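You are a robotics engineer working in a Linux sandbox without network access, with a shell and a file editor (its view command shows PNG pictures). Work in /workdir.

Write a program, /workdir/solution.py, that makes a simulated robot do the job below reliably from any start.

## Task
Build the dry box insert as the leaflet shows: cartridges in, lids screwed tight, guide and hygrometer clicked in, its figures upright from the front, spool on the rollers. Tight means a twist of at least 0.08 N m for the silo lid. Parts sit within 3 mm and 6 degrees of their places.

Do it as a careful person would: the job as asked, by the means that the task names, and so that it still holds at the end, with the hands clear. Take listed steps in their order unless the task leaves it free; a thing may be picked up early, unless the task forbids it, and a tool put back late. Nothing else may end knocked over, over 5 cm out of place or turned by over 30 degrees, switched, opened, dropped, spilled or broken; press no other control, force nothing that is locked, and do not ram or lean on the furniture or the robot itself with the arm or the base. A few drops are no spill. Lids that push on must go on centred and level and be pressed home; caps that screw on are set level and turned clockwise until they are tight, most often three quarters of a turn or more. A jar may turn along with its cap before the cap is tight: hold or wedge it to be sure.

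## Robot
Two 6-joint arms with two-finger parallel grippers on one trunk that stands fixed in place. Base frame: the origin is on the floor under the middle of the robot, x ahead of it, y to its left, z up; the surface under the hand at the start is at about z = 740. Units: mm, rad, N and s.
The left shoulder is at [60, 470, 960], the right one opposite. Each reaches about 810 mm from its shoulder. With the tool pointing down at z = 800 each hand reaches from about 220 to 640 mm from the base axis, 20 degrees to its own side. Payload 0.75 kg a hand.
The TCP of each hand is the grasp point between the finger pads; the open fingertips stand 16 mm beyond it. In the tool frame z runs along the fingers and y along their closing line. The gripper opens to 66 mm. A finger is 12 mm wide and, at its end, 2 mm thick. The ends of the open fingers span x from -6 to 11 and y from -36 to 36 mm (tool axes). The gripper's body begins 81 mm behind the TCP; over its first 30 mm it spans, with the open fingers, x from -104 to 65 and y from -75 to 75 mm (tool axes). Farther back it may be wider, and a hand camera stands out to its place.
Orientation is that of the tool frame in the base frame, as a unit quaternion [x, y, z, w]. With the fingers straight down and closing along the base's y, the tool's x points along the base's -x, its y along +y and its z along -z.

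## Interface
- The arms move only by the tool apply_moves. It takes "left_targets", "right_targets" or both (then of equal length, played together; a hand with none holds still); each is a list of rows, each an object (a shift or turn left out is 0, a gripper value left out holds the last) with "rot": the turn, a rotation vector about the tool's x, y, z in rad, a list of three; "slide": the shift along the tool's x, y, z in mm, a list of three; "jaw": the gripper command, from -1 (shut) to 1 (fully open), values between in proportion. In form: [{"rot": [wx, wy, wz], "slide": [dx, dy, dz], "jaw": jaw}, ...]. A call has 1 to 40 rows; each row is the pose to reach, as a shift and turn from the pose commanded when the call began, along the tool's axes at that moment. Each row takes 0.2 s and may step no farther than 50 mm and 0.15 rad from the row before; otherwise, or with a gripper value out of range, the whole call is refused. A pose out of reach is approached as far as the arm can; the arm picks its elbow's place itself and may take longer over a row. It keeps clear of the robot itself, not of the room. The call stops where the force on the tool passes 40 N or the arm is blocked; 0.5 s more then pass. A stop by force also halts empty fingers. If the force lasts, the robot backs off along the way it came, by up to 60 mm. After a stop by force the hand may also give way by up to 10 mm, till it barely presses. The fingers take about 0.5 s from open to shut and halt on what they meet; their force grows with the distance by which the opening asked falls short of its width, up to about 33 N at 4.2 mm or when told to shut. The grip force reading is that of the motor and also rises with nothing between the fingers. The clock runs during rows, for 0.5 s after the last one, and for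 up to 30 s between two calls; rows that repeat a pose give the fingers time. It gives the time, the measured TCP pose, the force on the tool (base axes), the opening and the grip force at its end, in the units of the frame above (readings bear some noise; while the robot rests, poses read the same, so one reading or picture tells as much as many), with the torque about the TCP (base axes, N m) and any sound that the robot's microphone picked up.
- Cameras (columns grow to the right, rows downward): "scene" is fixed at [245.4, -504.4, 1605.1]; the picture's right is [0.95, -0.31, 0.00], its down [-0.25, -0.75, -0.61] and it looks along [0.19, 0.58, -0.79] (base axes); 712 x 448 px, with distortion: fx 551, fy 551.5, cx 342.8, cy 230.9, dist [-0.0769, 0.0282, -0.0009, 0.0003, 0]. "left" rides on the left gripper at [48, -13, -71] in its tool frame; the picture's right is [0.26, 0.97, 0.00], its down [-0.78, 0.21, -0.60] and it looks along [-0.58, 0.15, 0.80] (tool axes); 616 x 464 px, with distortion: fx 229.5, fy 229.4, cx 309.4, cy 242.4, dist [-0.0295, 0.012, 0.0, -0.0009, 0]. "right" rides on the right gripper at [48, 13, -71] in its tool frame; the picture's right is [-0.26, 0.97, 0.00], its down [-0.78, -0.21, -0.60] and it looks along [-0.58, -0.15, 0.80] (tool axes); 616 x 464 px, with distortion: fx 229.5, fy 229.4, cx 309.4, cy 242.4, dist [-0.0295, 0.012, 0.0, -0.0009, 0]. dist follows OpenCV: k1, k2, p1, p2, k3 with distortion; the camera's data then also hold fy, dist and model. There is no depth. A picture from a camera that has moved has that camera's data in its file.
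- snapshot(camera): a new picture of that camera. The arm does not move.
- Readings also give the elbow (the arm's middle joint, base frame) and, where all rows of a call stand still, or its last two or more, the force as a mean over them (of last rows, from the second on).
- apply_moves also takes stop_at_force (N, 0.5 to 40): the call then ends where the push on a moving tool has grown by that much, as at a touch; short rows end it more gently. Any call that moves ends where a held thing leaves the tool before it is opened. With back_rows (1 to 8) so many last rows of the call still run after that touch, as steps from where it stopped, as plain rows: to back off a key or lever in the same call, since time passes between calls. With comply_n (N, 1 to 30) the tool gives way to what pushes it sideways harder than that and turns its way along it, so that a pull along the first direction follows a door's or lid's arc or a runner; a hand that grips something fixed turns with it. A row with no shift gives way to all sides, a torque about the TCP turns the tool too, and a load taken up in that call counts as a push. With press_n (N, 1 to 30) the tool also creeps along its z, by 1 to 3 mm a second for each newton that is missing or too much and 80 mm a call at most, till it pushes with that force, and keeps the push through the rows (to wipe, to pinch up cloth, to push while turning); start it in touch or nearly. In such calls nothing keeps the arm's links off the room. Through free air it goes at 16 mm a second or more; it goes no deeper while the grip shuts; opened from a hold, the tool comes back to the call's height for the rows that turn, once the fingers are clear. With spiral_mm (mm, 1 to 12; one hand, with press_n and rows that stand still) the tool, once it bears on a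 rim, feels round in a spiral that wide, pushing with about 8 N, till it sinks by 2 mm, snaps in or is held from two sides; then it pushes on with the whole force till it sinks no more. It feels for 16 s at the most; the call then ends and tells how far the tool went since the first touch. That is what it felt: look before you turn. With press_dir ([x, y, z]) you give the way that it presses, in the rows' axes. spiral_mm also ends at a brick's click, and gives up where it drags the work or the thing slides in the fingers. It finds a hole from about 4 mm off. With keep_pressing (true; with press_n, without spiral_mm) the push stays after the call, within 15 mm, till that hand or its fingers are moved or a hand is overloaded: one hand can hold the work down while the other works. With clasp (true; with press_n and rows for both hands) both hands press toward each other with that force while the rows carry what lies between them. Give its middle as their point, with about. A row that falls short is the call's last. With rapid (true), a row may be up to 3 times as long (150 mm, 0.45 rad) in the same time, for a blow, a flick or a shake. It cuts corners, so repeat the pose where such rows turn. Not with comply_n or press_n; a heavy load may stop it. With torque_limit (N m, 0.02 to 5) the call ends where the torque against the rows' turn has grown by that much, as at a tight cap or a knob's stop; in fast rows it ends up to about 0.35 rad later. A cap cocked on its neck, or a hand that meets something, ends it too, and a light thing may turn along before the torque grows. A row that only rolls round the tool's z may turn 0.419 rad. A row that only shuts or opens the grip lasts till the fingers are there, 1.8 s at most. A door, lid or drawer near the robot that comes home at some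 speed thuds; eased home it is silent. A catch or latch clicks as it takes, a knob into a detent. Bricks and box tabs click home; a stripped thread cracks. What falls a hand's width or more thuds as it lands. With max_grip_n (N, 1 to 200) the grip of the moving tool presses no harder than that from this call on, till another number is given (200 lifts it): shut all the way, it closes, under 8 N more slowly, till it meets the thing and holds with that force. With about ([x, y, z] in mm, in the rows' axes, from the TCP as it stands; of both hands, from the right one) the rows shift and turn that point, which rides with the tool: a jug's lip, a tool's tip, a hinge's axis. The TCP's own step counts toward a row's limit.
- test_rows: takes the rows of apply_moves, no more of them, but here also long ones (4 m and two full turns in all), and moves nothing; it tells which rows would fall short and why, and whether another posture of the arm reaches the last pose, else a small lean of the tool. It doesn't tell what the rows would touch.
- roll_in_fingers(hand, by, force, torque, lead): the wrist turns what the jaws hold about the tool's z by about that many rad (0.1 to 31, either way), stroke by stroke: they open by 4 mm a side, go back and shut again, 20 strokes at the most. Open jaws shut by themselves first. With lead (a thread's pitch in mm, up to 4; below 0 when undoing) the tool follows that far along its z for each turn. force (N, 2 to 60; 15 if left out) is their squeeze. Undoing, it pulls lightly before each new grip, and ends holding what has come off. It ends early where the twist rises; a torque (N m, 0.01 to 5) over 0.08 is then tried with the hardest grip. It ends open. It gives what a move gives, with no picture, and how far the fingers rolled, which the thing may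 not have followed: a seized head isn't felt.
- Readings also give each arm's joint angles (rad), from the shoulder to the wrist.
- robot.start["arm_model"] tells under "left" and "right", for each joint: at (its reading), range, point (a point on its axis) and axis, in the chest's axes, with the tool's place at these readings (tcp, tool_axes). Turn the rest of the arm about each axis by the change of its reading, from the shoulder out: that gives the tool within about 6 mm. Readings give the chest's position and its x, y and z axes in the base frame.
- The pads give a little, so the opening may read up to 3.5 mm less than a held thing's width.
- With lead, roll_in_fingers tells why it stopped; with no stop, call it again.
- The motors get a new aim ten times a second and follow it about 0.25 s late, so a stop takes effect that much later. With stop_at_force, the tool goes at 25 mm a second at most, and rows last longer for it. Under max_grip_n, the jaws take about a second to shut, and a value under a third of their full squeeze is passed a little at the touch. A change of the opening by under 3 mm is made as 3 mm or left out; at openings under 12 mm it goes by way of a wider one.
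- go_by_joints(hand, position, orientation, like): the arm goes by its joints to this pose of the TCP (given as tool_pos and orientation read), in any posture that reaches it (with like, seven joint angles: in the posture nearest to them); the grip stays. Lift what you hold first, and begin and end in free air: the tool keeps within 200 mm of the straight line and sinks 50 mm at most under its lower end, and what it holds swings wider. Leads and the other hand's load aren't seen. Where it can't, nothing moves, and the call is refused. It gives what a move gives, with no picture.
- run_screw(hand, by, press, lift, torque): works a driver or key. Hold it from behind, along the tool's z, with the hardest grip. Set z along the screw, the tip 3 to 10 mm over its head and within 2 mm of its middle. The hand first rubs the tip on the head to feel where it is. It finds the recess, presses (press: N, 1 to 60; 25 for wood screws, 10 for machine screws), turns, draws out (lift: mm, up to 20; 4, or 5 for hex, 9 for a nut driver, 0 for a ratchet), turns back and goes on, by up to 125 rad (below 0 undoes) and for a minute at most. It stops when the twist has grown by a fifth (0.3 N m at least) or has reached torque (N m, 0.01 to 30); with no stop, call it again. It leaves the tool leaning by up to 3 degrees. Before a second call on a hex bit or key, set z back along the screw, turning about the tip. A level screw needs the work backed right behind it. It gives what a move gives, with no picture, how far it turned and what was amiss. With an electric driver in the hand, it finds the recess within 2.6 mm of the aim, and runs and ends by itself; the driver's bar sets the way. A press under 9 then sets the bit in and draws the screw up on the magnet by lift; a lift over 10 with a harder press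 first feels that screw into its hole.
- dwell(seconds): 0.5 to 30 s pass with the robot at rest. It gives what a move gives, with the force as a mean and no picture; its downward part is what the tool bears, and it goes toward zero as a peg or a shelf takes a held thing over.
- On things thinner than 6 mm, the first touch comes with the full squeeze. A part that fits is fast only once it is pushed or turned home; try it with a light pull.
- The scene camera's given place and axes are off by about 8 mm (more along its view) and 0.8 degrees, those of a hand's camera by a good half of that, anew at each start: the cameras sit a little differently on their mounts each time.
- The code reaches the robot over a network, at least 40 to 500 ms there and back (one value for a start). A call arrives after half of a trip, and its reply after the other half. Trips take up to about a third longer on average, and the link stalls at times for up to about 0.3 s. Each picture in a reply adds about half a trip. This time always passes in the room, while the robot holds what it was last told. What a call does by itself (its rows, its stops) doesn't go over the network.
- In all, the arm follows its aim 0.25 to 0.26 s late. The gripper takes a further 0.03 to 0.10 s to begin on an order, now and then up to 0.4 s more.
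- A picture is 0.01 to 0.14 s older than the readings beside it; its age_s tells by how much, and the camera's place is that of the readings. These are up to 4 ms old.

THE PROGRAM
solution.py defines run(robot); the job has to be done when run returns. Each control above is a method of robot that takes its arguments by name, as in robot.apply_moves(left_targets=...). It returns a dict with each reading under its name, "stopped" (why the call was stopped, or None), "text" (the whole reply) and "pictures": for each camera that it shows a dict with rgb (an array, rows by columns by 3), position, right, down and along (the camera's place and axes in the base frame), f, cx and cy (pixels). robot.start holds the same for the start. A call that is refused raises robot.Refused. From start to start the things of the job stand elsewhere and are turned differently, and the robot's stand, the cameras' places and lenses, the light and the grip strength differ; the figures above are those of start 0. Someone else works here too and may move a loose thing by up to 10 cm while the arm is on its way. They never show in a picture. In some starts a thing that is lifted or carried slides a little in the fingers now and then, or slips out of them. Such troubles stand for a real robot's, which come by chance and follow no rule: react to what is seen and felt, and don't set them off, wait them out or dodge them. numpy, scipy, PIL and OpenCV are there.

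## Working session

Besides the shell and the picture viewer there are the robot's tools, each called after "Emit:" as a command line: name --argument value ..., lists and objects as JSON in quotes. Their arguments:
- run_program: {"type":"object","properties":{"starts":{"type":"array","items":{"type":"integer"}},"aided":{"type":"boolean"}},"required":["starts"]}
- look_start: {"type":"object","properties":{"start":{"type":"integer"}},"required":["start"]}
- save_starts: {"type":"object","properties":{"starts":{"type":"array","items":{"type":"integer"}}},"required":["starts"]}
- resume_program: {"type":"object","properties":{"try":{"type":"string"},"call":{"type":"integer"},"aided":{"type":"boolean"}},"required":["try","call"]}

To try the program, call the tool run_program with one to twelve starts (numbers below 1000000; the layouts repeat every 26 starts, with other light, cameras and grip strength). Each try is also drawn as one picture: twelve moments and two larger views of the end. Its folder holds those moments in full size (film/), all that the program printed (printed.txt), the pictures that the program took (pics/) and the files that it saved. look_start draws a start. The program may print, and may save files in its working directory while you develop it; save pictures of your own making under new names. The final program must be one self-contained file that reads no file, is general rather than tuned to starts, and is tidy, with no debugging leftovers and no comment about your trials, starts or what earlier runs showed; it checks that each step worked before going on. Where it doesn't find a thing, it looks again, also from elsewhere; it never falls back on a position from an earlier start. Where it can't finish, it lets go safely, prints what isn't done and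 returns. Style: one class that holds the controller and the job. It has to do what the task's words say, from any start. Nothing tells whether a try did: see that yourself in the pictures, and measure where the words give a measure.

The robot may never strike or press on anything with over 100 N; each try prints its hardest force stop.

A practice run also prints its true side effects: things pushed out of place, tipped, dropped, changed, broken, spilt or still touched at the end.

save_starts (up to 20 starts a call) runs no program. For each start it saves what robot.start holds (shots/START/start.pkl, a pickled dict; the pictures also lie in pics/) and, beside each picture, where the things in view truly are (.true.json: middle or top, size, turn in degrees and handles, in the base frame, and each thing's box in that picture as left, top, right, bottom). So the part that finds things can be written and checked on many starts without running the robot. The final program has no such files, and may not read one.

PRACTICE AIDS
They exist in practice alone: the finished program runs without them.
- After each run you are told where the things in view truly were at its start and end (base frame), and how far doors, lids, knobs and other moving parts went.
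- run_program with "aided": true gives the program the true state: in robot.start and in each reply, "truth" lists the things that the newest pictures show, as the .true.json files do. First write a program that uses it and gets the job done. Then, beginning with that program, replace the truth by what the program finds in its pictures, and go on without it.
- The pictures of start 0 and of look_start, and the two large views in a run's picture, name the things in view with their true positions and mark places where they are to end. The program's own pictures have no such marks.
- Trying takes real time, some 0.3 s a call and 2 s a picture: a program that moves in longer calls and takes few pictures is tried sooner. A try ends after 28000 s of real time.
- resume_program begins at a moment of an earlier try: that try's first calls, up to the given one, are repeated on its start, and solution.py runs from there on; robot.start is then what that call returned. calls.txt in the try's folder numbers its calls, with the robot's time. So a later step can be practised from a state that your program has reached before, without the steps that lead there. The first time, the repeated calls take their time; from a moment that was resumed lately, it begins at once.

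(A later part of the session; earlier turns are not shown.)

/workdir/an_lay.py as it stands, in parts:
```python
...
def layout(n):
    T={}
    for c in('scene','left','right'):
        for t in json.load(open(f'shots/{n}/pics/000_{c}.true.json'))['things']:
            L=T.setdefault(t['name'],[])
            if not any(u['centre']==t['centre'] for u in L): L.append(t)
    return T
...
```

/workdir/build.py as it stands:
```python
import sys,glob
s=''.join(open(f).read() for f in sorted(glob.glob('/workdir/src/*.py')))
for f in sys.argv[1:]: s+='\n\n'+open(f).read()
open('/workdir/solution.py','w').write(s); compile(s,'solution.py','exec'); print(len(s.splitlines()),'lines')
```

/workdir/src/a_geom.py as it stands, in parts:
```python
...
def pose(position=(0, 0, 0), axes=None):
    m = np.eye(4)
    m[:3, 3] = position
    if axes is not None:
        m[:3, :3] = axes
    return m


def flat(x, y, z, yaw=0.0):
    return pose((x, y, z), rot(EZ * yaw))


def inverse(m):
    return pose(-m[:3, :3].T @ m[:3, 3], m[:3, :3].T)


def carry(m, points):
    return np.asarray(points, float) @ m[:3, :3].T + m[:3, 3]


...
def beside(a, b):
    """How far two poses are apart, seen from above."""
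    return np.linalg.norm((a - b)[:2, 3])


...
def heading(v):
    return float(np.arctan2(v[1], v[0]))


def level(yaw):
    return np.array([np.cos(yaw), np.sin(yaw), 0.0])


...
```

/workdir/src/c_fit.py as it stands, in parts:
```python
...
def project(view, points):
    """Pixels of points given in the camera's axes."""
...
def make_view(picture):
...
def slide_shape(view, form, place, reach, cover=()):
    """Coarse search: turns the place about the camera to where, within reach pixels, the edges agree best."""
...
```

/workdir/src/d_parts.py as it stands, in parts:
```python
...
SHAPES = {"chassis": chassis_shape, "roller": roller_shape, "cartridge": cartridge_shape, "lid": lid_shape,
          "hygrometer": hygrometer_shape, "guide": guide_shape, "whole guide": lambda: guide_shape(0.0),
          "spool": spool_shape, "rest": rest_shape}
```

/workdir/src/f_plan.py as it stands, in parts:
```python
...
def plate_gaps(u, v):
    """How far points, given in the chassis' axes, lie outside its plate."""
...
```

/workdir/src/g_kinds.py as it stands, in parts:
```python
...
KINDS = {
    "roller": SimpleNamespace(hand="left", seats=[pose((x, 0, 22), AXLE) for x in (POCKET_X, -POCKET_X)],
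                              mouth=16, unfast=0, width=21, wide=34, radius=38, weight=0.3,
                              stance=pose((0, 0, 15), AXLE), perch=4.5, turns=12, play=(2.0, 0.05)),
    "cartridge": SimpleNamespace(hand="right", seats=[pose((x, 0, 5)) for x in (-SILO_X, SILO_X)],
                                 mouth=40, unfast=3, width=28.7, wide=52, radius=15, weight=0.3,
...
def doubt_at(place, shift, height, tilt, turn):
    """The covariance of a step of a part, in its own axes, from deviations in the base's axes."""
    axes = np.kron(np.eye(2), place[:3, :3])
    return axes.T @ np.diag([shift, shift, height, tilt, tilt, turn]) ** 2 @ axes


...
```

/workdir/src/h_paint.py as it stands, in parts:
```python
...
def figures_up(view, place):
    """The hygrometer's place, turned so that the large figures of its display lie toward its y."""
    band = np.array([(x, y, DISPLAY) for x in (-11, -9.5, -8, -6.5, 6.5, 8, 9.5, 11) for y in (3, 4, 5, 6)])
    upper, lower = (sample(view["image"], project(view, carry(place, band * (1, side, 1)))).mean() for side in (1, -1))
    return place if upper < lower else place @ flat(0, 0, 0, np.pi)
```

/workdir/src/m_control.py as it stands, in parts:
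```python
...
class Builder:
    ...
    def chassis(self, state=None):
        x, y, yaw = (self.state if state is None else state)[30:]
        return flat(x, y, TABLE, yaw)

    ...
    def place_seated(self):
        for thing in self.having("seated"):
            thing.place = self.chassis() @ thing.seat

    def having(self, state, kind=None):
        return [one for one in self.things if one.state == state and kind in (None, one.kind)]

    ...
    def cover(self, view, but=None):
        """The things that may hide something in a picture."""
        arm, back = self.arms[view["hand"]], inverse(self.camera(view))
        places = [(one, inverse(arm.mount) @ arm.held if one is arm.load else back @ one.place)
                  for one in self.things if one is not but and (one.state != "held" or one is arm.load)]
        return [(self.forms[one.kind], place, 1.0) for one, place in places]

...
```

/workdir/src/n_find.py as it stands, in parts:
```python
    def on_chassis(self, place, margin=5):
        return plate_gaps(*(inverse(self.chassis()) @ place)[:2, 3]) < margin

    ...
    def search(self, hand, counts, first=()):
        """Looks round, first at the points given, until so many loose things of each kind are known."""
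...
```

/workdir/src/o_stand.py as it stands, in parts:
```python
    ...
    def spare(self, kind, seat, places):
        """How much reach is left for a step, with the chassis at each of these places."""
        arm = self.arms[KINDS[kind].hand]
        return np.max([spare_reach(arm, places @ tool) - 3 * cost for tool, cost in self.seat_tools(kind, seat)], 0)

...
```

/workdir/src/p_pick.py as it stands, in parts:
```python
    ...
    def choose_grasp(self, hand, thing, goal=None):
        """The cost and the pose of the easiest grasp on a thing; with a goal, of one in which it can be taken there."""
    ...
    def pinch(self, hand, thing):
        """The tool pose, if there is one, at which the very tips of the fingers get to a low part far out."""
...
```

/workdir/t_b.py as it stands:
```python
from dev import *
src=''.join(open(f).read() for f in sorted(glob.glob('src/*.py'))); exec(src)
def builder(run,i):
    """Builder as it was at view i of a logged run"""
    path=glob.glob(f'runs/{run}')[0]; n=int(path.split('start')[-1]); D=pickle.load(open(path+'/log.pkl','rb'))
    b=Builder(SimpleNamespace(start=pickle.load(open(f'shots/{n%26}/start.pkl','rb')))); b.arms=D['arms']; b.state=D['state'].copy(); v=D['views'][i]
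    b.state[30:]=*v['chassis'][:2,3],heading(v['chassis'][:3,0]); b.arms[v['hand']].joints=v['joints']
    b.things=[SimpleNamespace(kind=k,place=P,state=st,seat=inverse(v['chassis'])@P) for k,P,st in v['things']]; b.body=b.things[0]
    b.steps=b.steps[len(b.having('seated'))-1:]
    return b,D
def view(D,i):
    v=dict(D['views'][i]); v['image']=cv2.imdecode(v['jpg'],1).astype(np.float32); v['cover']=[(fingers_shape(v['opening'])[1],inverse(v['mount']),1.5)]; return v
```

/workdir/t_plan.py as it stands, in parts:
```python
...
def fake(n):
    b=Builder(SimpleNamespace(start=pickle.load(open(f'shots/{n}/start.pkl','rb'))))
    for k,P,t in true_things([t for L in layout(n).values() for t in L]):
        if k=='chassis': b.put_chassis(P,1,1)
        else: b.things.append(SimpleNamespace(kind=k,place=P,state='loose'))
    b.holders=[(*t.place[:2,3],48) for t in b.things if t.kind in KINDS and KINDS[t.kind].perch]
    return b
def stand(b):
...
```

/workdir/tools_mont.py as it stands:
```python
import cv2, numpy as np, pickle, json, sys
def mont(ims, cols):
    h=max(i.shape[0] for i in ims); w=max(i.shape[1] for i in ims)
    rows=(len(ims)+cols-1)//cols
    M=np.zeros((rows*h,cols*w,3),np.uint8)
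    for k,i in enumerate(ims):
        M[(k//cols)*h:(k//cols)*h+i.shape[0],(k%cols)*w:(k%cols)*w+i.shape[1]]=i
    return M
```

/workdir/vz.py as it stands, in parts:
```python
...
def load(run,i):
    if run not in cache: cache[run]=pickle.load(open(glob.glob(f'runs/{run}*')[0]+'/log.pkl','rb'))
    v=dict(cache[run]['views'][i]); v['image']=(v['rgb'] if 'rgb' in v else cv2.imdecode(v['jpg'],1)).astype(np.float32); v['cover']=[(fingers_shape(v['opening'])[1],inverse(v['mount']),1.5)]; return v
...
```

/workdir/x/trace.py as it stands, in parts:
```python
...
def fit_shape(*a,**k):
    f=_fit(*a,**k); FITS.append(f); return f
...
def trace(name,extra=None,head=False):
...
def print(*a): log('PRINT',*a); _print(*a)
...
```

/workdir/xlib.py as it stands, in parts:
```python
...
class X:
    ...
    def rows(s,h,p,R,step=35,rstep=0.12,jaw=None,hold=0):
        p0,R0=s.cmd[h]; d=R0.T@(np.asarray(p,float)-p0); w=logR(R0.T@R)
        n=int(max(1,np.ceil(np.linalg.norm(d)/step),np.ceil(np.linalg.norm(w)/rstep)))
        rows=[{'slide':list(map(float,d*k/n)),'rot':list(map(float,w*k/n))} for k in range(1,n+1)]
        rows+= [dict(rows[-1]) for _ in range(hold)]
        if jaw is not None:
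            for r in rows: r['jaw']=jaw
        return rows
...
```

```bash
cd /workdir && cp -r src src_ctx12a && cat > t_moved2.py <<'E'
from dev import *
import pickle,glob,collections,re
cnt=collections.Counter(); rows=[]; n=0
for f in sorted(glob.glob('runs/04[0-6]*/trace.txt')+glob.glob('runs/03[0-4]*/trace.txt')+glob.glob('runs/02[4-9]*/trace.txt')):
    L=open(f).read().split('\n'); n+=1
    for i,l in enumerate(L):
        m=re.search(r'see v\d+ (\w+)@\[\s*([-\d.]+)\s+([-\d.]+)\s+([-\d.]+)\] -> False .*TRUTH \[([-\d.]+), ([-\d.]+)',l)
        if m and 'LOSE' in L[i+1]:
            a=np.array([float(m[2]),float(m[3])]); b=np.array([float(m[5]),float(m[6])]); d=np.hypot(*(a-b))
            if 20<d<125: cnt[m[1]]+=1; rows.append((m[1],int(d),b.astype(int).tolist()))
print(n,cnt)
for k in cnt: print(k,sorted([r[1] for r in rows if r[0]==k]))
print([r for r in rows if r[0] in('guide','spool')])
E
python3 t_moved2.py; cat > t_mc.py <<'E'
from t_plan import *
import copy,collections
rng=np.random.default_rng(int(sys.argv[1])); res=collections.Counter()
for n in range(int(sys.argv[1]),26,4):
    b=fake(n); stand(b)
    for g in b.having('loose','guide'):
        r=[t for t in layout(n)['roller rest']][0] if 'roller rest' in layout(n) else None
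        if r: b.things.append(SimpleNamespace(kind='rest',state='idle',place=flat(*r['centre'][:2],740,np.radians(r['yaw']))))
    while b.steps:
        kind,seat=b.steps[0]; h=KINDS[kind].hand
        if b.spare(kind,seat,b.chassis())<0: stand(b)
        opts=sorted([(*b.choose_grasp(h,t,b.chassis()@seat),t) for t in b.having('loose',kind)],key=lambda o:o[0])
        if not opts: b.steps=b.steps[1:]; continue
        t=opts[0][2]; home=t.place; rad=KINDS[kind].radius
        for _ in range(10 if kind in('cartridge','lid','hygrometer') else 0):
            d=rng.uniform(40,100)*level(rng.uniform(0,6.3)); P=pose(d)@home@flat(0,0,0,rng.uniform(-.5,.5)); t.place=P
            if b.on_chassis(P,rad+5) or P[0,3]<200+rad or any(beside(P,o.place)<rad+KINDS[o.kind].radius+5 for o in b.having('loose') if o is not t): continue
            how='direct' if b.choose_grasp(h,t,b.chassis()@seat)[1] is not None else 'stage' if b.choose_grasp(h,t)[1] is not None else 'other' if b.choose_grasp('left',t)[1] is not None else 'pinch' if b.pinch(h,t) is not None else 'NONE'
            res[kind,how]+=1
            if how=='NONE': print(n,kind,P[:2,3].round(),'r %.0f'%np.hypot(*(P[:2,3]-(60,-470))),'gap %.0f'%min([beside(P,o.place)-rad-KINDS[o.kind].radius for o in b.having('loose') if o is not t]),'chassis %.0f'%(plate_gaps(*(inverse(b.chassis())@P)[:2,3])-rad),flush=True)
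        t.place=home; b.steps=b.steps[1:]; t.state='seated'; t.seat=seat; b.place_seated()
print(dict(res))
E
nproc; for i in 0 1 2 3; do (OMP_NUM_THREADS=1 timeout 560 python3 t_mc.py $i > /tmp/mc$i.txt 2>&1 &) ; done; sleep 240; cat /tmp/mc?.txt
```

```text
172 Counter({'cartridge': 22, 'lid': 12, 'hygrometer': 8, 'spool': 3})
hygrometer [52, 53, 56, 66, 79, 79, 97, 107]
spool [21, 73, 110]
cartridge [50, 51, 54, 61, 62, 64, 64, 68, 70, 73, 76, 78, 80, 80, 86, 89, 90, 91, 91, 92, 95, 99]
lid [32, 67, 72, 75, 77, 77, 87, 94, 97, 98, 99, 99]
[('spool', 110, [327, -119]), ('spool', 21, [353, -19]), ('spool', 73, [419, 28])]
2
2 lid [ 765. -189.] r 759 gap 143 chassis 262
3 hygrometer [ 745. -142.] r 760 gap 300 chassis 231
```

```bash
sleep 200; cat /tmp/mc?.txt; pgrep -f t_mc.py | wc -l
```

```text
2 lid [ 765. -189.] r 759 gap 143 chassis 262
3 hygrometer [ 745. -142.] r 760 gap 300 chassis 231
7 hygrometer [717. -89.] r 759 gap 317 chassis 193
7 hygrometer [701. -69.] r 756 gap 294 chassis 174
0
```

```bash
cd /workdir && sed -i 's/range(int(sys.argv\[1\]),26,4)/range(int(sys.argv[1]),26,2)/' t_mc.py && (OMP_NUM_THREADS=1 timeout 570 python3 t_mc.py 8 > /tmp/mc0.txt 2>&1 & OMP_NUM_THREADS=1 timeout 570 python3 t_mc.py 9 > /tmp/mc1.txt 2>&1; wait); cat /tmp/mc0.txt /tmp/mc1.txt
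```

```text
18 hygrometer [ 781. -192.] r 772 gap 472 chassis 286
18 hygrometer [ 786. -217.] r 769 gap 497 chassis 303
9 lid [ 750. -128.] r 770 gap 33 chassis 250
9 hygrometer [720. -49.] r 783 gap 197 chassis 213
9 hygrometer [722. -56.] r 781 gap 204 chassis 215
11 hygrometer [ 766. -179.] r 764 gap 389 chassis 293
17 hygrometer [ 760. -169.] r 762 gap 312 chassis 253
```

```bash
cd /workdir && python3 build.py && python3 t_lint.py && cp solution.py solution_052.py && grep -n -i -E "truth|open\(|pickle|trial|start [0-9]|debug|TODO" solution.py
```

```text
1949 lines
unused def run
unused def __init__
1202:                for start, _, trial in sorted(starts, key=lambda one: -one[1])[:8 if fallen else 3]:
1203:                    prior = pose((*(camera @ start)[:2, 3], trial[2, 3]), trial[:3, :3])
```

Emit:
run_program --starts '[5012,5013,5014,5015,5016,5017,5018,5019,5020,5021,5022,5023]'

```text
start 5012: the program ran to its end; ended at 632 s after 317 calls; force stops 0; side effects: none; picture: runs/052_start5012/film.png
truly, at the start (base frame, mm): insert chassis middle [531.0, -55.0, 762.0], turned -16.0 degrees; spool roller middle [440.0, 318.0, 760.0], turned 36.0 degrees; spool roller middle [472.0, 273.0, 760.0], turned 36.0 degrees; desiccant cartridge middle [449.0, -213.0, 767.0], turned -72.0 degrees; desiccant cartridge middle [451.0, -274.0, 767.0], turned -83.0 degrees; sample spool middle [626.0, 330.0, 815.0], turned -74.0 degrees; silo lid middle [579.0, -220.0, 754.0], turned -69.0 degrees; silo lid middle [567.0, -297.0, 754.0], turned -56.0 degrees; hygrometer middle [668.0, -241.0, 750.0], turned -47.0 degrees; filament guide middle [409.0, 360.0, 785.0], turned -54.0 degrees; roller rest middle [443.0, 313.0, 750.0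], turned -54.0 degrees; spool chock middle [626.0, 330.0, 752.0], turned -74.0 degrees
truly, at the end (base frame, mm): insert chassis middle [342.0, -33.0, 762.0], turned -29.0 degrees; spool roller middle [336.0, 1.0, 762.0], turned -119.0 degrees; spool roller middle [407.0, -38.0, 762.0], turned -119.0 degrees; sample spool middle [371.0, -18.0, 832.0], turned 151.0 degrees; silo lid middle [458.0, -67.0, 790.0], turned -166.0 degrees; silo lid middle [285.0, 30.0, 790.0], turned 106.0 degrees; filament guide middle [244.0, 53.0, 786.0], turned -29.0 degrees; roller rest middle [442.0, 314.0, 750.0], turned -54.0 degrees
The insert is built.

start 5013: the program ran to its end; ended at 656 s after 320 calls; force stops 1, the hardest at 40 N; side effects: none; picture: runs/052_start5013/film.png
truly, at the start (base frame, mm): insert chassis middle [360.0, -64.0, 762.0], turned 19.0 degrees; spool roller middle [536.0, 227.0, 760.0], turned -2.0 degrees; spool roller middle [531.0, 151.0, 757.0], turned -78.0 degrees; desiccant cartridge middle [620.0, -170.0, 767.0], turned -93.0 degrees; desiccant cartridge middle [371.0, -261.0, 767.0], turned -48.0 degrees; sample spool middle [673.0, 118.0, 815.0], turned -68.0 degrees; silo lid middle [464.0, -277.0, 754.0], turned 104.0 degrees; silo lid middle [609.0, -436.0, 754.0], turned -83.0 degrees; hygrometer middle [692.0, -231.0, 750.0], turned 55.0 degrees; filament guide middle [538.0, 279.0, 785.0], turned -92.0 degrees; roller rest middle [536.0, 221.0, 750.0], turned -92.0 degrees
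truly, at the end (base frame, mm): insert chassis middle [353.0, -67.0, 762.0], turned -13.0 degrees; spool roller middle [338.0, -36.0, 762.0], turned 77.0 degrees; spool roller middle [417.0, -53.0, 762.0], turned -103.0 degrees; sample spool middle [377.0, -45.0, 832.0], turned 167.0 degrees; silo lid middle [281.0, -23.0, 790.0], turned -93.0 degrees; silo lid middle [474.0, -66.0, 790.0], turned -129.0 degrees; filament guide middle [235.0, -13.0, 786.0], turned -13.0 degrees; roller rest middle [532.0, 219.0, 750.0], turned -93.0 degrees
The insert is built.

start 5014: the program ran to its end; ended at 634 s after 322 calls; force stops 0; side effects: none; picture: runs/052_start5014/film.png
truly, at the start (base frame, mm): insert chassis middle [404.0, -72.0, 762.0], turned -99.0 degrees; spool roller middle [462.0, 193.0, 760.0], turned 12.0 degrees; spool roller middle [473.0, 139.0, 760.0], turned 12.0 degrees; desiccant cartridge middle [542.0, -210.0, 767.0], turned -107.0 degrees; desiccant cartridge middle [378.0, -295.0, 767.0], turned -67.0 degrees; sample spool middle [597.0, 77.0, 815.0], turned -116.0 degrees; silo lid middle [454.0, -297.0, 754.0], turned -73.0 degrees; silo lid middle [600.0, -332.0, 754.0], turned -128.0 degrees; hygrometer middle [617.0, -203.0, 750.0], turned -50.0 degrees; filament guide middle [451.0, 244.0, 785.0], turned -78.0 degrees; roller rest middle [463.0, 188.0, 750.0], turned -78.0 degrees; spool chock middle [597.0, 77.0, 752.0], turned -116.0 degrees
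truly, at the end (base frame, mm): sample spool middle [366.0, -20.0, 832.0], turned 139.0 degrees
The insert is built.

start 5015: the program ran to its end; ended at 635 s after 304 calls; force stops 0; side effects: none; picture: runs/052_start5015/film.png
truly, at the start (base frame, mm): insert chassis middle [538.0, 52.0, 762.0], turned -179.0 degrees; spool roller middle [471.0, 323.0, 760.0], turned -6.0 degrees; spool roller middle [465.0, 269.0, 760.0], turned -6.0 degrees; desiccant cartridge middle [527.0, -93.0, 767.0], turned -108.0 degrees; desiccant cartridge middle [346.0, -156.0, 767.0], turned -163.0 degrees; sample spool middle [599.0, 284.0, 815.0], turned -118.0 degrees; silo lid middle [528.0, -172.0, 754.0], turned 89.0 degrees; silo lid middle [527.0, -318.0, 754.0], turned 98.0 degrees; hygrometer middle [665.0, -243.0, 750.0], turned -51.0 degrees; filament guide middle [477.0, 375.0, 785.0], turned -96.0 degrees; roller rest middle [470.0, 318.0, 750.0], turned -96.0 degrees; spool chock middle [599.0, 284.0, 752.0], turned -118.0 degrees
truly, at the end (base frame, mm): insert chassis middle [339.0, -25.0, 762.0], turned -41.0 degrees; spool roller middle [340.0, 10.0, 762.0], turned 49.0 degrees; spool roller middle [402.0, -43.0, 762.0], turned 49.0 degrees; sample spool middle [370.0, -18.0, 832.0], turned 139.0 degrees; silo lid middle [296.0, 48.0, 790.0], turned -138.0 degrees; silo lid middle [445.0, -82.0, 790.0], turned 19.0 degrees; hygrometer middle [326.0, -68.0, 755.0], turned -41.0 degrees; filament guide middle [261.0, 79.0, 786.0], turned 139.0 degrees; roller rest middle [471.0, 319.0, 750.0], turned -96.0 degrees; spool chock middle [599.0, 284.0, 752.0], turned -118.0 degrees
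The insert is built.

start 5016: the program ran to its end; ended at 766 s after 325 calls; force stops 0; side effects: none; picture: runs/052_start5016/film.png
truly, at the start (base frame, mm): insert chassis middle [443.0, 46.0, 762.0], turned 147.0 degrees; spool roller middle [466.0, 392.0, 760.0], turned 3.0 degrees; spool roller middle [482.0, 321.0, 757.0], turned -78.0 degrees; desiccant cartridge middle [469.0, -155.0, 767.0], turned -68.0 degrees; desiccant cartridge middle [405.0, -200.0, 767.0], turned 170.0 degrees; sample spool middle [575.0, 327.0, 815.0], turned -90.0 degrees; silo lid middle [562.0, -141.0, 754.0], turned -83.0 degrees; silo lid middle [533.0, -229.0, 754.0], turned -166.0 degrees; hygrometer middle [668.0, -197.0, 750.0], turned -159.0 degrees; filament guide middle [463.0, 444.0, 785.0], turned -87.0 degrees
truly, at the end (base frame, mm): insert chassis middle [330.0, -26.0, 762.0], turned -32.0 degrees; spool roller middle [394.0, -34.0, 762.0], turned -122.0 degrees; spool roller middle [326.0, 9.0, 762.0], turned 58.0 degrees; sample spool middle [360.0, -13.0, 832.0], turned 148.0 degrees; silo lid middle [444.0, -66.0, 790.0], turned -83.0 degrees; silo lid middle [276.0, 40.0, 790.0], turned -30.0 degrees; filament guide middle [237.0, 65.0, 786.0], turned -32.0 degrees; roller rest middle [466.0, 387.0, 750.0], turned -87.0 degrees; spool chock middle [575.0, 327.0, 752.0], turned -90.0 degrees
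The insert is built.

start 5017: the program ran to its end; ended at 748 s after 370 calls; force stops 0; side effects: none; picture: runs/052_start5017/film.png
truly, at the start (base frame, mm): insert chassis middle [512.0, -13.0, 762.0], turned 6.0 degrees; spool roller middle [344.0, 182.0, 760.0], turned 15.0 degrees; spool roller middle [358.0, 129.0, 760.0], turned 15.0 degrees; desiccant cartridge middle [451.0, -132.0, 767.0], turned -93.0 degrees; desiccant cartridge middle [380.0, -257.0, 767.0], turned -129.0 degrees; sample spool middle [589.0, 312.0, 815.0], turned -110.0 degrees; silo lid middle [582.0, -172.0, 754.0], turned -99.0 degrees; silo lid middle [510.0, -228.0, 754.0], turned -82.0 degrees; hygrometer middle [664.0, -210.0, 750.0], turned -26.0 degrees; filament guide middle [330.0, 232.0, 785.0], turned -75.0 degrees; roller rest middle [345.0, 176.0, 750.0], turned -75.0 degrees; spool chock middle [589.0, 312.0, 752.0], turned -110.0 degrees
truly, at the end (base frame, mm): insert chassis middle [346.0, -30.0, 762.0], turned -26.0 degrees; spool roller middle [337.0, 3.0, 762.0], turned -116.0 degrees; spool roller middle [410.0, -32.0, 762.0], turned -116.0 degrees; sample spool middle [374.0, -14.0, 832.0], turned 154.0 degrees; silo lid middle [285.0, 29.0, 790.0], turned 66.0 degrees; filament guide middle [242.0, 49.0, 786.0], turned -25.0 degrees; roller rest middle [345.0, 178.0, 750.0], turned -75.0 degrees; spool chock middle [588.0, 313.0, 752.0], turned -109.0 degrees
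The insert is built.

start 5018: the program ran to its end; ended at 807 s after 327 calls; force stops 0; side effects: none; picture: runs/052_start5018/film.png
truly, at the start (base frame, mm): insert chassis middle [383.0, -19.0, 762.0], turned 171.0 degrees; spool roller middle [487.0, 314.0, 760.0], turned -3.0 degrees; spool roller middle [487.0, 246.0, 759.0], turned 135.0 degrees; desiccant cartridge middle [605.0, -23.0, 767.0], turned 155.0 degrees; desiccant cartridge middle [373.0, -190.0, 767.0], turned -77.0 degrees; sample spool middle [617.0, 385.0, 815.0], turned -112.0 degrees; silo lid middle [506.0, -173.0, 754.0], turned -112.0 degrees; silo lid middle [622.0, -282.0, 754.0], turned -86.0 degrees; hygrometer middle [653.0, -200.0, 750.0], turned -33.0 degrees; filament guide middle [490.0, 366.0, 785.0], turned -93.0 degrees; roller rest middle [487.0, 308.0, 750.0], turned -93.0 degrees
truly, at the end (base frame, mm): insert chassis middle [326.0, -39.0, 762.0], turned -39.0 degrees; spool roller middle [326.0, -4.0, 762.0], turned -129.0 degrees; spool roller middle [389.0, -55.0, 762.0], turned 52.0 degrees; sample spool middle [357.0, -30.0, 832.0], turned 141.0 degrees; silo lid middle [281.0, 33.0, 790.0], turned 24.0 degrees; silo lid middle [435.0, -92.0, 790.0], turned -56.0 degrees; hygrometer middle [315.0, -83.0, 755.0], turned -39.0 degrees; filament guide middle [244.0, 62.0, 786.0], turned -39.0 degrees; roller rest middle [487.0, 309.0, 750.0], turned -93.0 degrees; spool chock middle [616.0, 385.0, 752.0], turned -112.0 degrees
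The insert is built.

start 5019: the program ran to its end; ended at 637 s after 324 calls; force stops 0; side effects: none; picture: runs/052_start5019/film.png
truly, at the start (base frame, mm): insert chassis middle [468.0, -37.0, 762.0], turned 22.0 degrees; spool roller middle [516.0, 236.0, 760.0], turned 26.0 degrees; spool roller middle [540.0, 186.0, 760.0], turned 26.0 degrees; desiccant cartridge middle [500.0, -205.0, 767.0], turned -91.0 degrees; desiccant cartridge middle [525.0, -304.0, 767.0], turned -123.0 degrees; sample spool middle [673.0, 336.0, 815.0], turned -94.0 degrees; silo lid middle [561.0, -199.0, 754.0], turned 100.0 degrees; silo lid middle [600.0, -334.0, 754.0], turned 61.0 degrees; hygrometer middle [715.0, -229.0, 750.0], turned -83.0 degrees; filament guide middle [494.0, 283.0, 785.0], turned -64.0 degrees; roller rest middle [519.0, 230.0, 750.0], turned -64.0 degrees
truly, at the end (base frame, mm): insert chassis middle [335.0, -32.0, 762.0], turned -37.0 degrees; spool roller middle [333.0, 3.0, 762.0], turned -127.0 degrees; spool roller middle [398.0, -46.0, 762.0], turned 53.0 degrees; sample spool middle [365.0, -22.0, 832.0], turned 143.0 degrees; silo lid middle [444.0, -81.0, 790.0], turned -4.0 degrees; silo lid middle [287.0, 38.0, 790.0], turned -149.0 degrees; filament guide middle [249.0, 67.0, 786.0], turned -36.0 degrees; roller rest middle [518.0, 231.0, 750.0], turned -65.0 degrees
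The insert is built.

start 5020: the program ran to its end; ended at 695 s after 356 calls; force stops 0; side effects: none; picture: runs/052_start5020/film.png
truly, at the start (base frame, mm): insert chassis middle [436.0, -102.0, 762.0], turned -96.0 degrees; spool roller middle [456.0, 213.0, 760.0], turned -33.0 degrees; spool roller middle [426.0, 167.0, 760.0], turned -33.0 degrees; desiccant cartridge middle [607.0, -178.0, 767.0], turned 163.0 degrees; desiccant cartridge middle [453.0, -361.0, 767.0], turned -25.0 degrees; sample spool middle [715.0, 94.0, 815.0], turned -102.0 degrees; silo lid middle [674.0, -225.0, 754.0], turned -124.0 degrees; silo lid middle [553.0, -416.0, 754.0], turned -48.0 degrees; hygrometer middle [680.0, -357.0, 750.0], turned -28.0 degrees; filament guide middle [484.0, 257.0, 785.0], turned -123.0 degrees; roller rest middle [452.0, 208.0, 750.0], turned -123.0 degrees
truly, at the end (base frame, mm): insert chassis middle [343.0, -62.0, 762.0], turned -21.0 degrees; spool roller middle [332.0, -29.0, 762.0], turned -111.0 degrees; spool roller middle [408.0, -58.0, 762.0], turned -111.0 degrees; sample spool middle [370.0, -43.0, 832.0], turned 159.0 degrees; silo lid middle [462.0, -80.0, 790.0], turned -111.0 degrees; silo lid middle [278.0, -8.0, 790.0], turned 130.0 degrees; filament guide middle [234.0, 9.0, 786.0], turned 159.0 degrees; roller rest middle [451.0, 209.0, 750.0], turned -122.0 degrees
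The insert is built.

start 5021: the program ran to its end; ended at 755 s after 350 calls; force stops 0; side effects: none; picture: runs/052_start5021/film.png
truly, at the start (base frame, mm): insert chassis middle [574.0, 6.0, 762.0], turned 169.0 degrees; spool roller middle [500.0, 255.0, 760.0], turned 37.0 degrees; spool roller middle [533.0, 211.0, 760.0], turned 37.0 degrees; desiccant cartridge middle [558.0, -142.0, 767.0], turned -92.0 degrees; desiccant cartridge middle [359.0, -201.0, 767.0], turned -112.0 degrees; sample spool middle [696.0, 248.0, 815.0], turned -69.0 degrees; silo lid middle [601.0, -218.0, 754.0], turned -27.0 degrees; silo lid middle [631.0, -335.0, 754.0], turned -129.0 degrees; hygrometer middle [686.0, -188.0, 750.0], turned -55.0 degrees; filament guide middle [468.0, 296.0, 785.0], turned -53.0 degrees; roller rest middle [503.0, 250.0, 750.0], turned -53.0 degrees
truly, at the end (base frame, mm): insert chassis middle [341.0, -33.0, 762.0], turned -33.0 degrees; sample spool middle [371.0, -21.0, 832.0], turned 147.0 degrees
The insert is built.

start 5022: the program ran to its end; ended at 662 s after 315 calls; force stops 0; side effects: none; picture: runs/052_start5022/film.png
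truly, at the start (base frame, mm): insert chassis middle [445.0, 104.0, 762.0], turned -159.0 degrees; spool roller middle [377.0, 341.0, 760.0], turned 31.0 degrees; spool roller middle [405.0, 294.0, 760.0], turned 31.0 degrees; desiccant cartridge middle [582.0, -75.0, 767.0], turned 34.0 degrees; desiccant cartridge middle [468.0, -124.0, 767.0], turned -85.0 degrees; sample spool middle [710.0, 365.0, 815.0], turned -109.0 degrees; silo lid middle [564.0, -137.0, 754.0], turned -90.0 degrees; silo lid middle [467.0, -195.0, 754.0], turned -92.0 degrees; hygrometer middle [635.0, -202.0, 750.0], turned -20.0 degrees; filament guide middle [350.0, 386.0, 785.0], turned -59.0 degrees; roller rest middle [380.0, 336.0, 750.0], turned -59.0 degrees
truly, at the end (base frame, mm): insert chassis middle [329.0, -17.0, 762.0], turned -40.0 degrees; spool roller middle [329.0, 18.0, 762.0], turned -130.0 degrees; spool roller middle [391.0, -34.0, 762.0], turned -130.0 degrees; sample spool middle [360.0, -9.0, 832.0], turned 139.0 degrees; silo lid middle [436.0, -72.0, 790.0], turned -99.0 degrees; silo lid middle [284.0, 55.0, 790.0], turned 30.0 degrees; hygrometer middle [317.0, -60.0, 755.0], turned -40.0 degrees; roller rest middle [379.0, 337.0, 750.0], turned -59.0 degrees
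The insert is built.

start 5023: the program ran to its end; ended at 682 s after 319 calls; force stops 0; side effects: none; picture: runs/052_start5023/film.png
truly, at the start (base frame, mm): insert chassis middle [466.0, -110.0, 762.0], turned 170.0 degrees; spool roller middle [439.0, 241.0, 760.0], turned -34.0 degrees; spool roller middle [409.0, 195.0, 760.0], turned -34.0 degrees; desiccant cartridge middle [490.0, -238.0, 767.0], turned -98.0 degrees; desiccant cartridge middle [490.0, -319.0, 767.0], turned -75.0 degrees; sample spool middle [610.0, 145.0, 815.0], turned -113.0 degrees; silo lid middle [581.0, -256.0, 754.0], turned -113.0 degrees; silo lid middle [667.0, -356.0, 754.0], turned -68.0 degrees; hygrometer middle [673.0, -259.0, 750.0], turned 163.0 degrees; filament guide middle [468.0, 284.0, 785.0], turned -124.0 degrees; roller rest middle [436.0, 236.0, 750.0], turned -124.0 degrees; spool chock middle [610.0, 145.0, 752.0], turned -113.0 degrees
truly, at the end (base frame, mm): insert chassis middle [336.0, -37.0, 762.0], turned -44.0 degrees; spool roller middle [339.0, -2.0, 762.0], turned -134.0 degrees; spool roller middle [397.0, -59.0, 762.0], turned -134.0 degrees; sample spool middle [368.0, -30.0, 832.0], turned 136.0 degrees; silo lid middle [296.0, 38.0, 790.0], turned 20.0 degrees; silo lid middle [439.0, -99.0, 790.0], turned -53.0 degrees; hygrometer middle [320.0, -80.0, 755.0], turned -44.0 degrees; filament guide middle [262.0, 70.0, 786.0], turned 137.0 degrees
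The insert is built.
```

```bash
cd /workdir && ls runs/052_start5013 runs/052_start5013/film; grep -v -E "^[0-9]+ [0-9.]+ s [a-z_]+$" runs/052_start5013/calls.txt | head; cat runs/052_start5013/printed.txt; ls runs/052_start5013/pics | tail -24 | tr '\n' ' '; cat runs/052_start5013/pics/$(ls runs/052_start5013/pics | grep json | tail -1); grep -c dwell runs/052*/calls.txt
```

```text
runs/052_start5013:
calls.txt
film
film.png
pics
printed.txt
solution.py

runs/052_start5013/film:
00_0s.png
01_33s.png
02_62s.png
03_90s.png
04_119s.png
05_153s.png
06_206s.png
07_261s.png
08_343s.png
09_429s.png
10_542s.png
11_656s.png
The insert is built.
304_left.json 304_left.png 306_left.json 306_left.png 312_left.json 312_left.png 324_left.json 324_left.png 326_left.json 326_left.png 328_left.json 328_left.png 343_left.json 343_left.png 345_right.json 345_right.png 347_right.json 347_right.png 349_right.json 349_right.png 354_right.json 354_right.png 355_right.json 355_right.png {"position": [471.9, -162.2, 1044.5], "right": [-0.9106, -0.4051, 0.0814], "down": [-0.1574, 0.5224, 0.8381], "along": [-0.382, 0.7504, -0.5395], "f": 229.5, "cx": 309.4, "cy": 242.4, "fy": 229.4, "dist": [-0.0295, 0.012, 0.0, -0.0009, 0], "model": "radial", "age_s": 0.032}runs/052_start5012/calls.txt:0
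runs/052_start5013/calls.txt:3
runs/052_start5014/calls.txt:0
runs/052_start5015/calls.txt:0
runs/052_start5016/calls.txt:0
runs/052_start5017/calls.txt:0
runs/052_start5018/calls.txt:0
runs/052_start5019/calls.txt:0
runs/052_start5020/calls.txt:3
runs/052_start5021/calls.txt:0
runs/052_start5022/calls.txt:0
runs/052_start5023/calls.txt:0
```

View /workdir/runs/052_start5013/film.png

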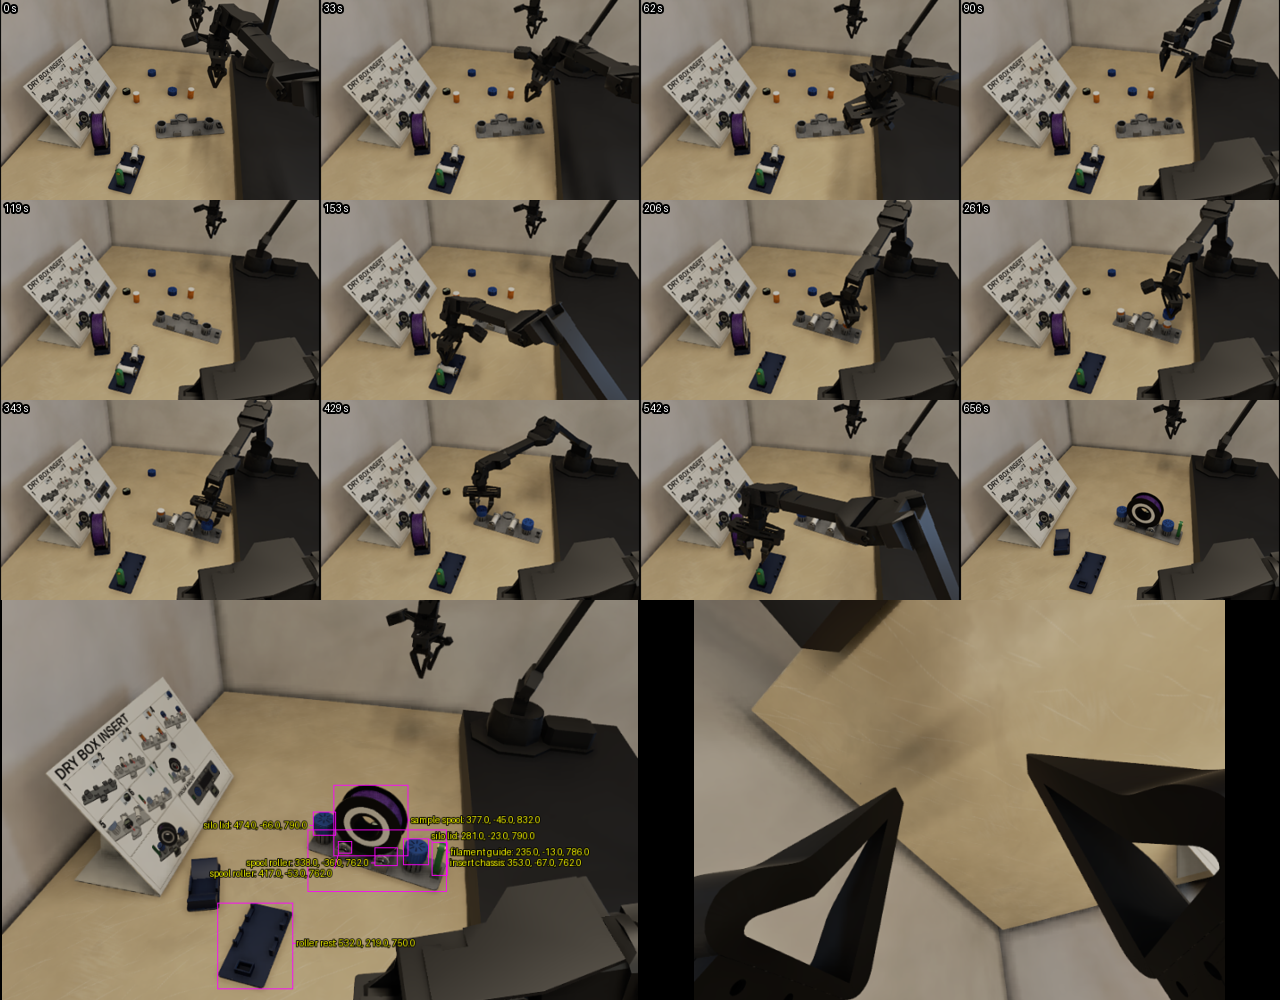

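```bash
cd /workdir && cat > t_final.py <<'E'
# measures the finished insert in each try's last right-hand picture, and draws the pictures side by side
from t_b import *
import json,re
tiles=[]
for run in sorted(glob.glob(f'runs/{sys.argv[1]}_start*')):
    n=int(run.split('start')[-1]); f=sorted(glob.glob(run+'/pics/*_right.png'))[-1]; pic=json.load(open(f[:-4]+'.json')); pic['rgb']=cv2.imread(f)[...,::-1]
    v=make_view(pic); F={k:m() for k,m in SHAPES.items()}; back=inverse(v['given'])
    parts=[(k,s) for k,spec in KINDS.items() for s in spec.seats]; best=None
    for x,y,yaw in [(x,y,yaw) for x in(355,375) for y in(-45,-15) for yaw in(-0.25,-0.5,-0.75)]:
        C=back@flat(x,y,740,yaw); cover=lambda C,but=None:[(F[k],C@s,1.0) for i,(k,s) in enumerate(parts) if i!=but]
        C=slide_shape(v,F['chassis'],C,40,cover(C))[0]
        for _ in range(3): fit=fit_shape(v,F['chassis'],C,[25,25,20,.07,.07,.1],cover(C),(10,8,6,4,3,2,2)); C=fit['place']
        if best is None or fit['count']>best['count']: best=fit
        if best['share']>.62: break
    C=best['place']; out='%d chassis %.2f'%(n,best['share'])
    for i,(k,s) in enumerate(parts):
        if k in('cartridge','roller'): continue
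        fit=fit_shape(v,F[k],C@s,doubt_at(s,4,0.3,0.02,0.2),cover(C,i)+[(F['chassis'],C,-0.5)],(6,5,4,3,2,2)); P=inverse(C)@fit['place']
        if k=='hygrometer': P=inverse(C)@figures_up(v,fit['place'])
        out+=' |%s %.1f'%(k[0],np.hypot(*(P-s)[:2,3]))+(' %.0f°'%np.degrees(heading(P[:3,0])) if k=='hygrometer' else '')+' (%.2f)'%fit['share']
    print(out)
    c=project(v,carry(C,(-10,-20,55))).astype(int); im=cv2.copyMakeBorder(pic['rgb'][...,::-1].copy(),200,200,200,200,0)[c[1]+100:c[1]+290,c[0]+55:c[0]+345]
    im=cv2.resize(np.clip(255*(im/255.)**.7,0,255).astype(np.uint8),None,fx=1.5,fy=1.5,interpolation=cv2.INTER_CUBIC); cv2.putText(im,str(n),(4,18),0,.6,(0,0,255),2); tiles.append(im)
tiles+=[tiles[0]*0]*(-len(tiles)%3); cv2.imwrite('v/final.png',np.vstack([np.hstack(tiles[i:i+3]) for i in range(0,len(tiles),3)]))
E
python3 t_final.py 052; sed -n '/dwell/,$p' runs/052_start5013/calls.txt | head -3; grep -n dwell runs/052_start5013/calls.txt; sed -n 270,292p runs/052_start5013/calls.txt | tr '\n' ';'
```

```text
5012 chassis 0.72 |l 0.5 (0.89) |l 0.2 (0.96) |h 0.3 -0° (0.84) |g 0.3 (0.04) |s 0.4 (0.84)
5013 chassis 0.69 |l 0.6 (0.88) |l 0.1 (0.91) |h 0.3 0° (0.82) |g 0.7 (0.12) |s 0.5 (0.88)
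5014 chassis 0.76 |l 0.4 (0.96) |l 0.1 (0.97) |h 0.2 -0° (0.82) |g 1.1 (0.14) |s 0.4 (0.88)
5015 chassis 0.76 |l 0.8 (1.00) |l 0.1 (0.99) |h 0.2 0° (0.81) |g 0.8 (0.18) |s 0.4 (0.85)
5016 chassis 0.64 |l 1.0 (0.93) |l 0.2 (0.96) |h 0.2 -0° (0.80) |g 0.5 (0.82) |s 0.5 (0.87)
5017 chassis 0.74 |l 0.8 (1.00) |l 0.1 (0.98) |h 0.3 0° (0.82) |g 0.7 (0.20) |s 0.8 (0.83)
5018 chassis 0.70 |l 1.5 (0.94) |l 0.2 (0.95) |h 0.3 0° (0.81) |g 0.4 (0.58) |s 0.6 (0.87)
5019 chassis 0.70 |l 0.7 (0.96) |l 0.2 (0.95) |h 0.2 2° (0.80) |g 0.3 (0.29) |s 0.2 (0.87)
5020 chassis 0.71 |l 0.4 (1.00) |l 0.2 (0.98) |h 0.2 -0° (0.83) |g 0.3 (0.23) |s 0.7 (0.89)
5021 chassis 0.70 |l 1.2 (0.91) |l 0.2 (0.94) |h 0.3 0° (0.83) |g 1.4 (0.63) |s 0.5 (0.87)
5022 chassis 0.34 |l 2.1 (0.11) |l 0.0 (0.00) |h 1.2 1° (0.09) |g 0.7 (0.00) |s 1.9 (0.11)
5023 chassis 0.69 |l 1.2 (0.98) |l 0.4 (0.96) |h 0.3 -0° (0.84) |g 0.7 (0.16) |s 0.7 (0.87)
293 598.9 s dwell
294 601.5 s apply_moves
295 604.1 s dwell
293:293 598.9 s dwell
295:295 604.1 s dwell
297:297 608.8 s dwell
270 566.0 s apply_moves;271 567.8 s apply_moves;272 567.9 s snapshot;273 568.9 s go_by_joints;274 571.0 s apply_moves;275 572.2 s go_by_joints;276 573.5 s go_by_joints;277 574.7 s go_by_joints;278 576.4 s go_by_joints;279 577.7 s go_by_joints;280 578.9 s go_by_joints;281 581.1 s apply_moves;282 582.2 s apply_moves;283 582.3 s snapshot;284 584.0 s apply_moves;285 584.1 s snapshot;286 585.8 s apply_moves;287 585.9 s snapshot;288 587.5 s apply_moves;289 588.9 s apply_moves;290 591.0 s apply_moves;291 594.4 s apply_moves;292 596.3 s apply_moves;
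```

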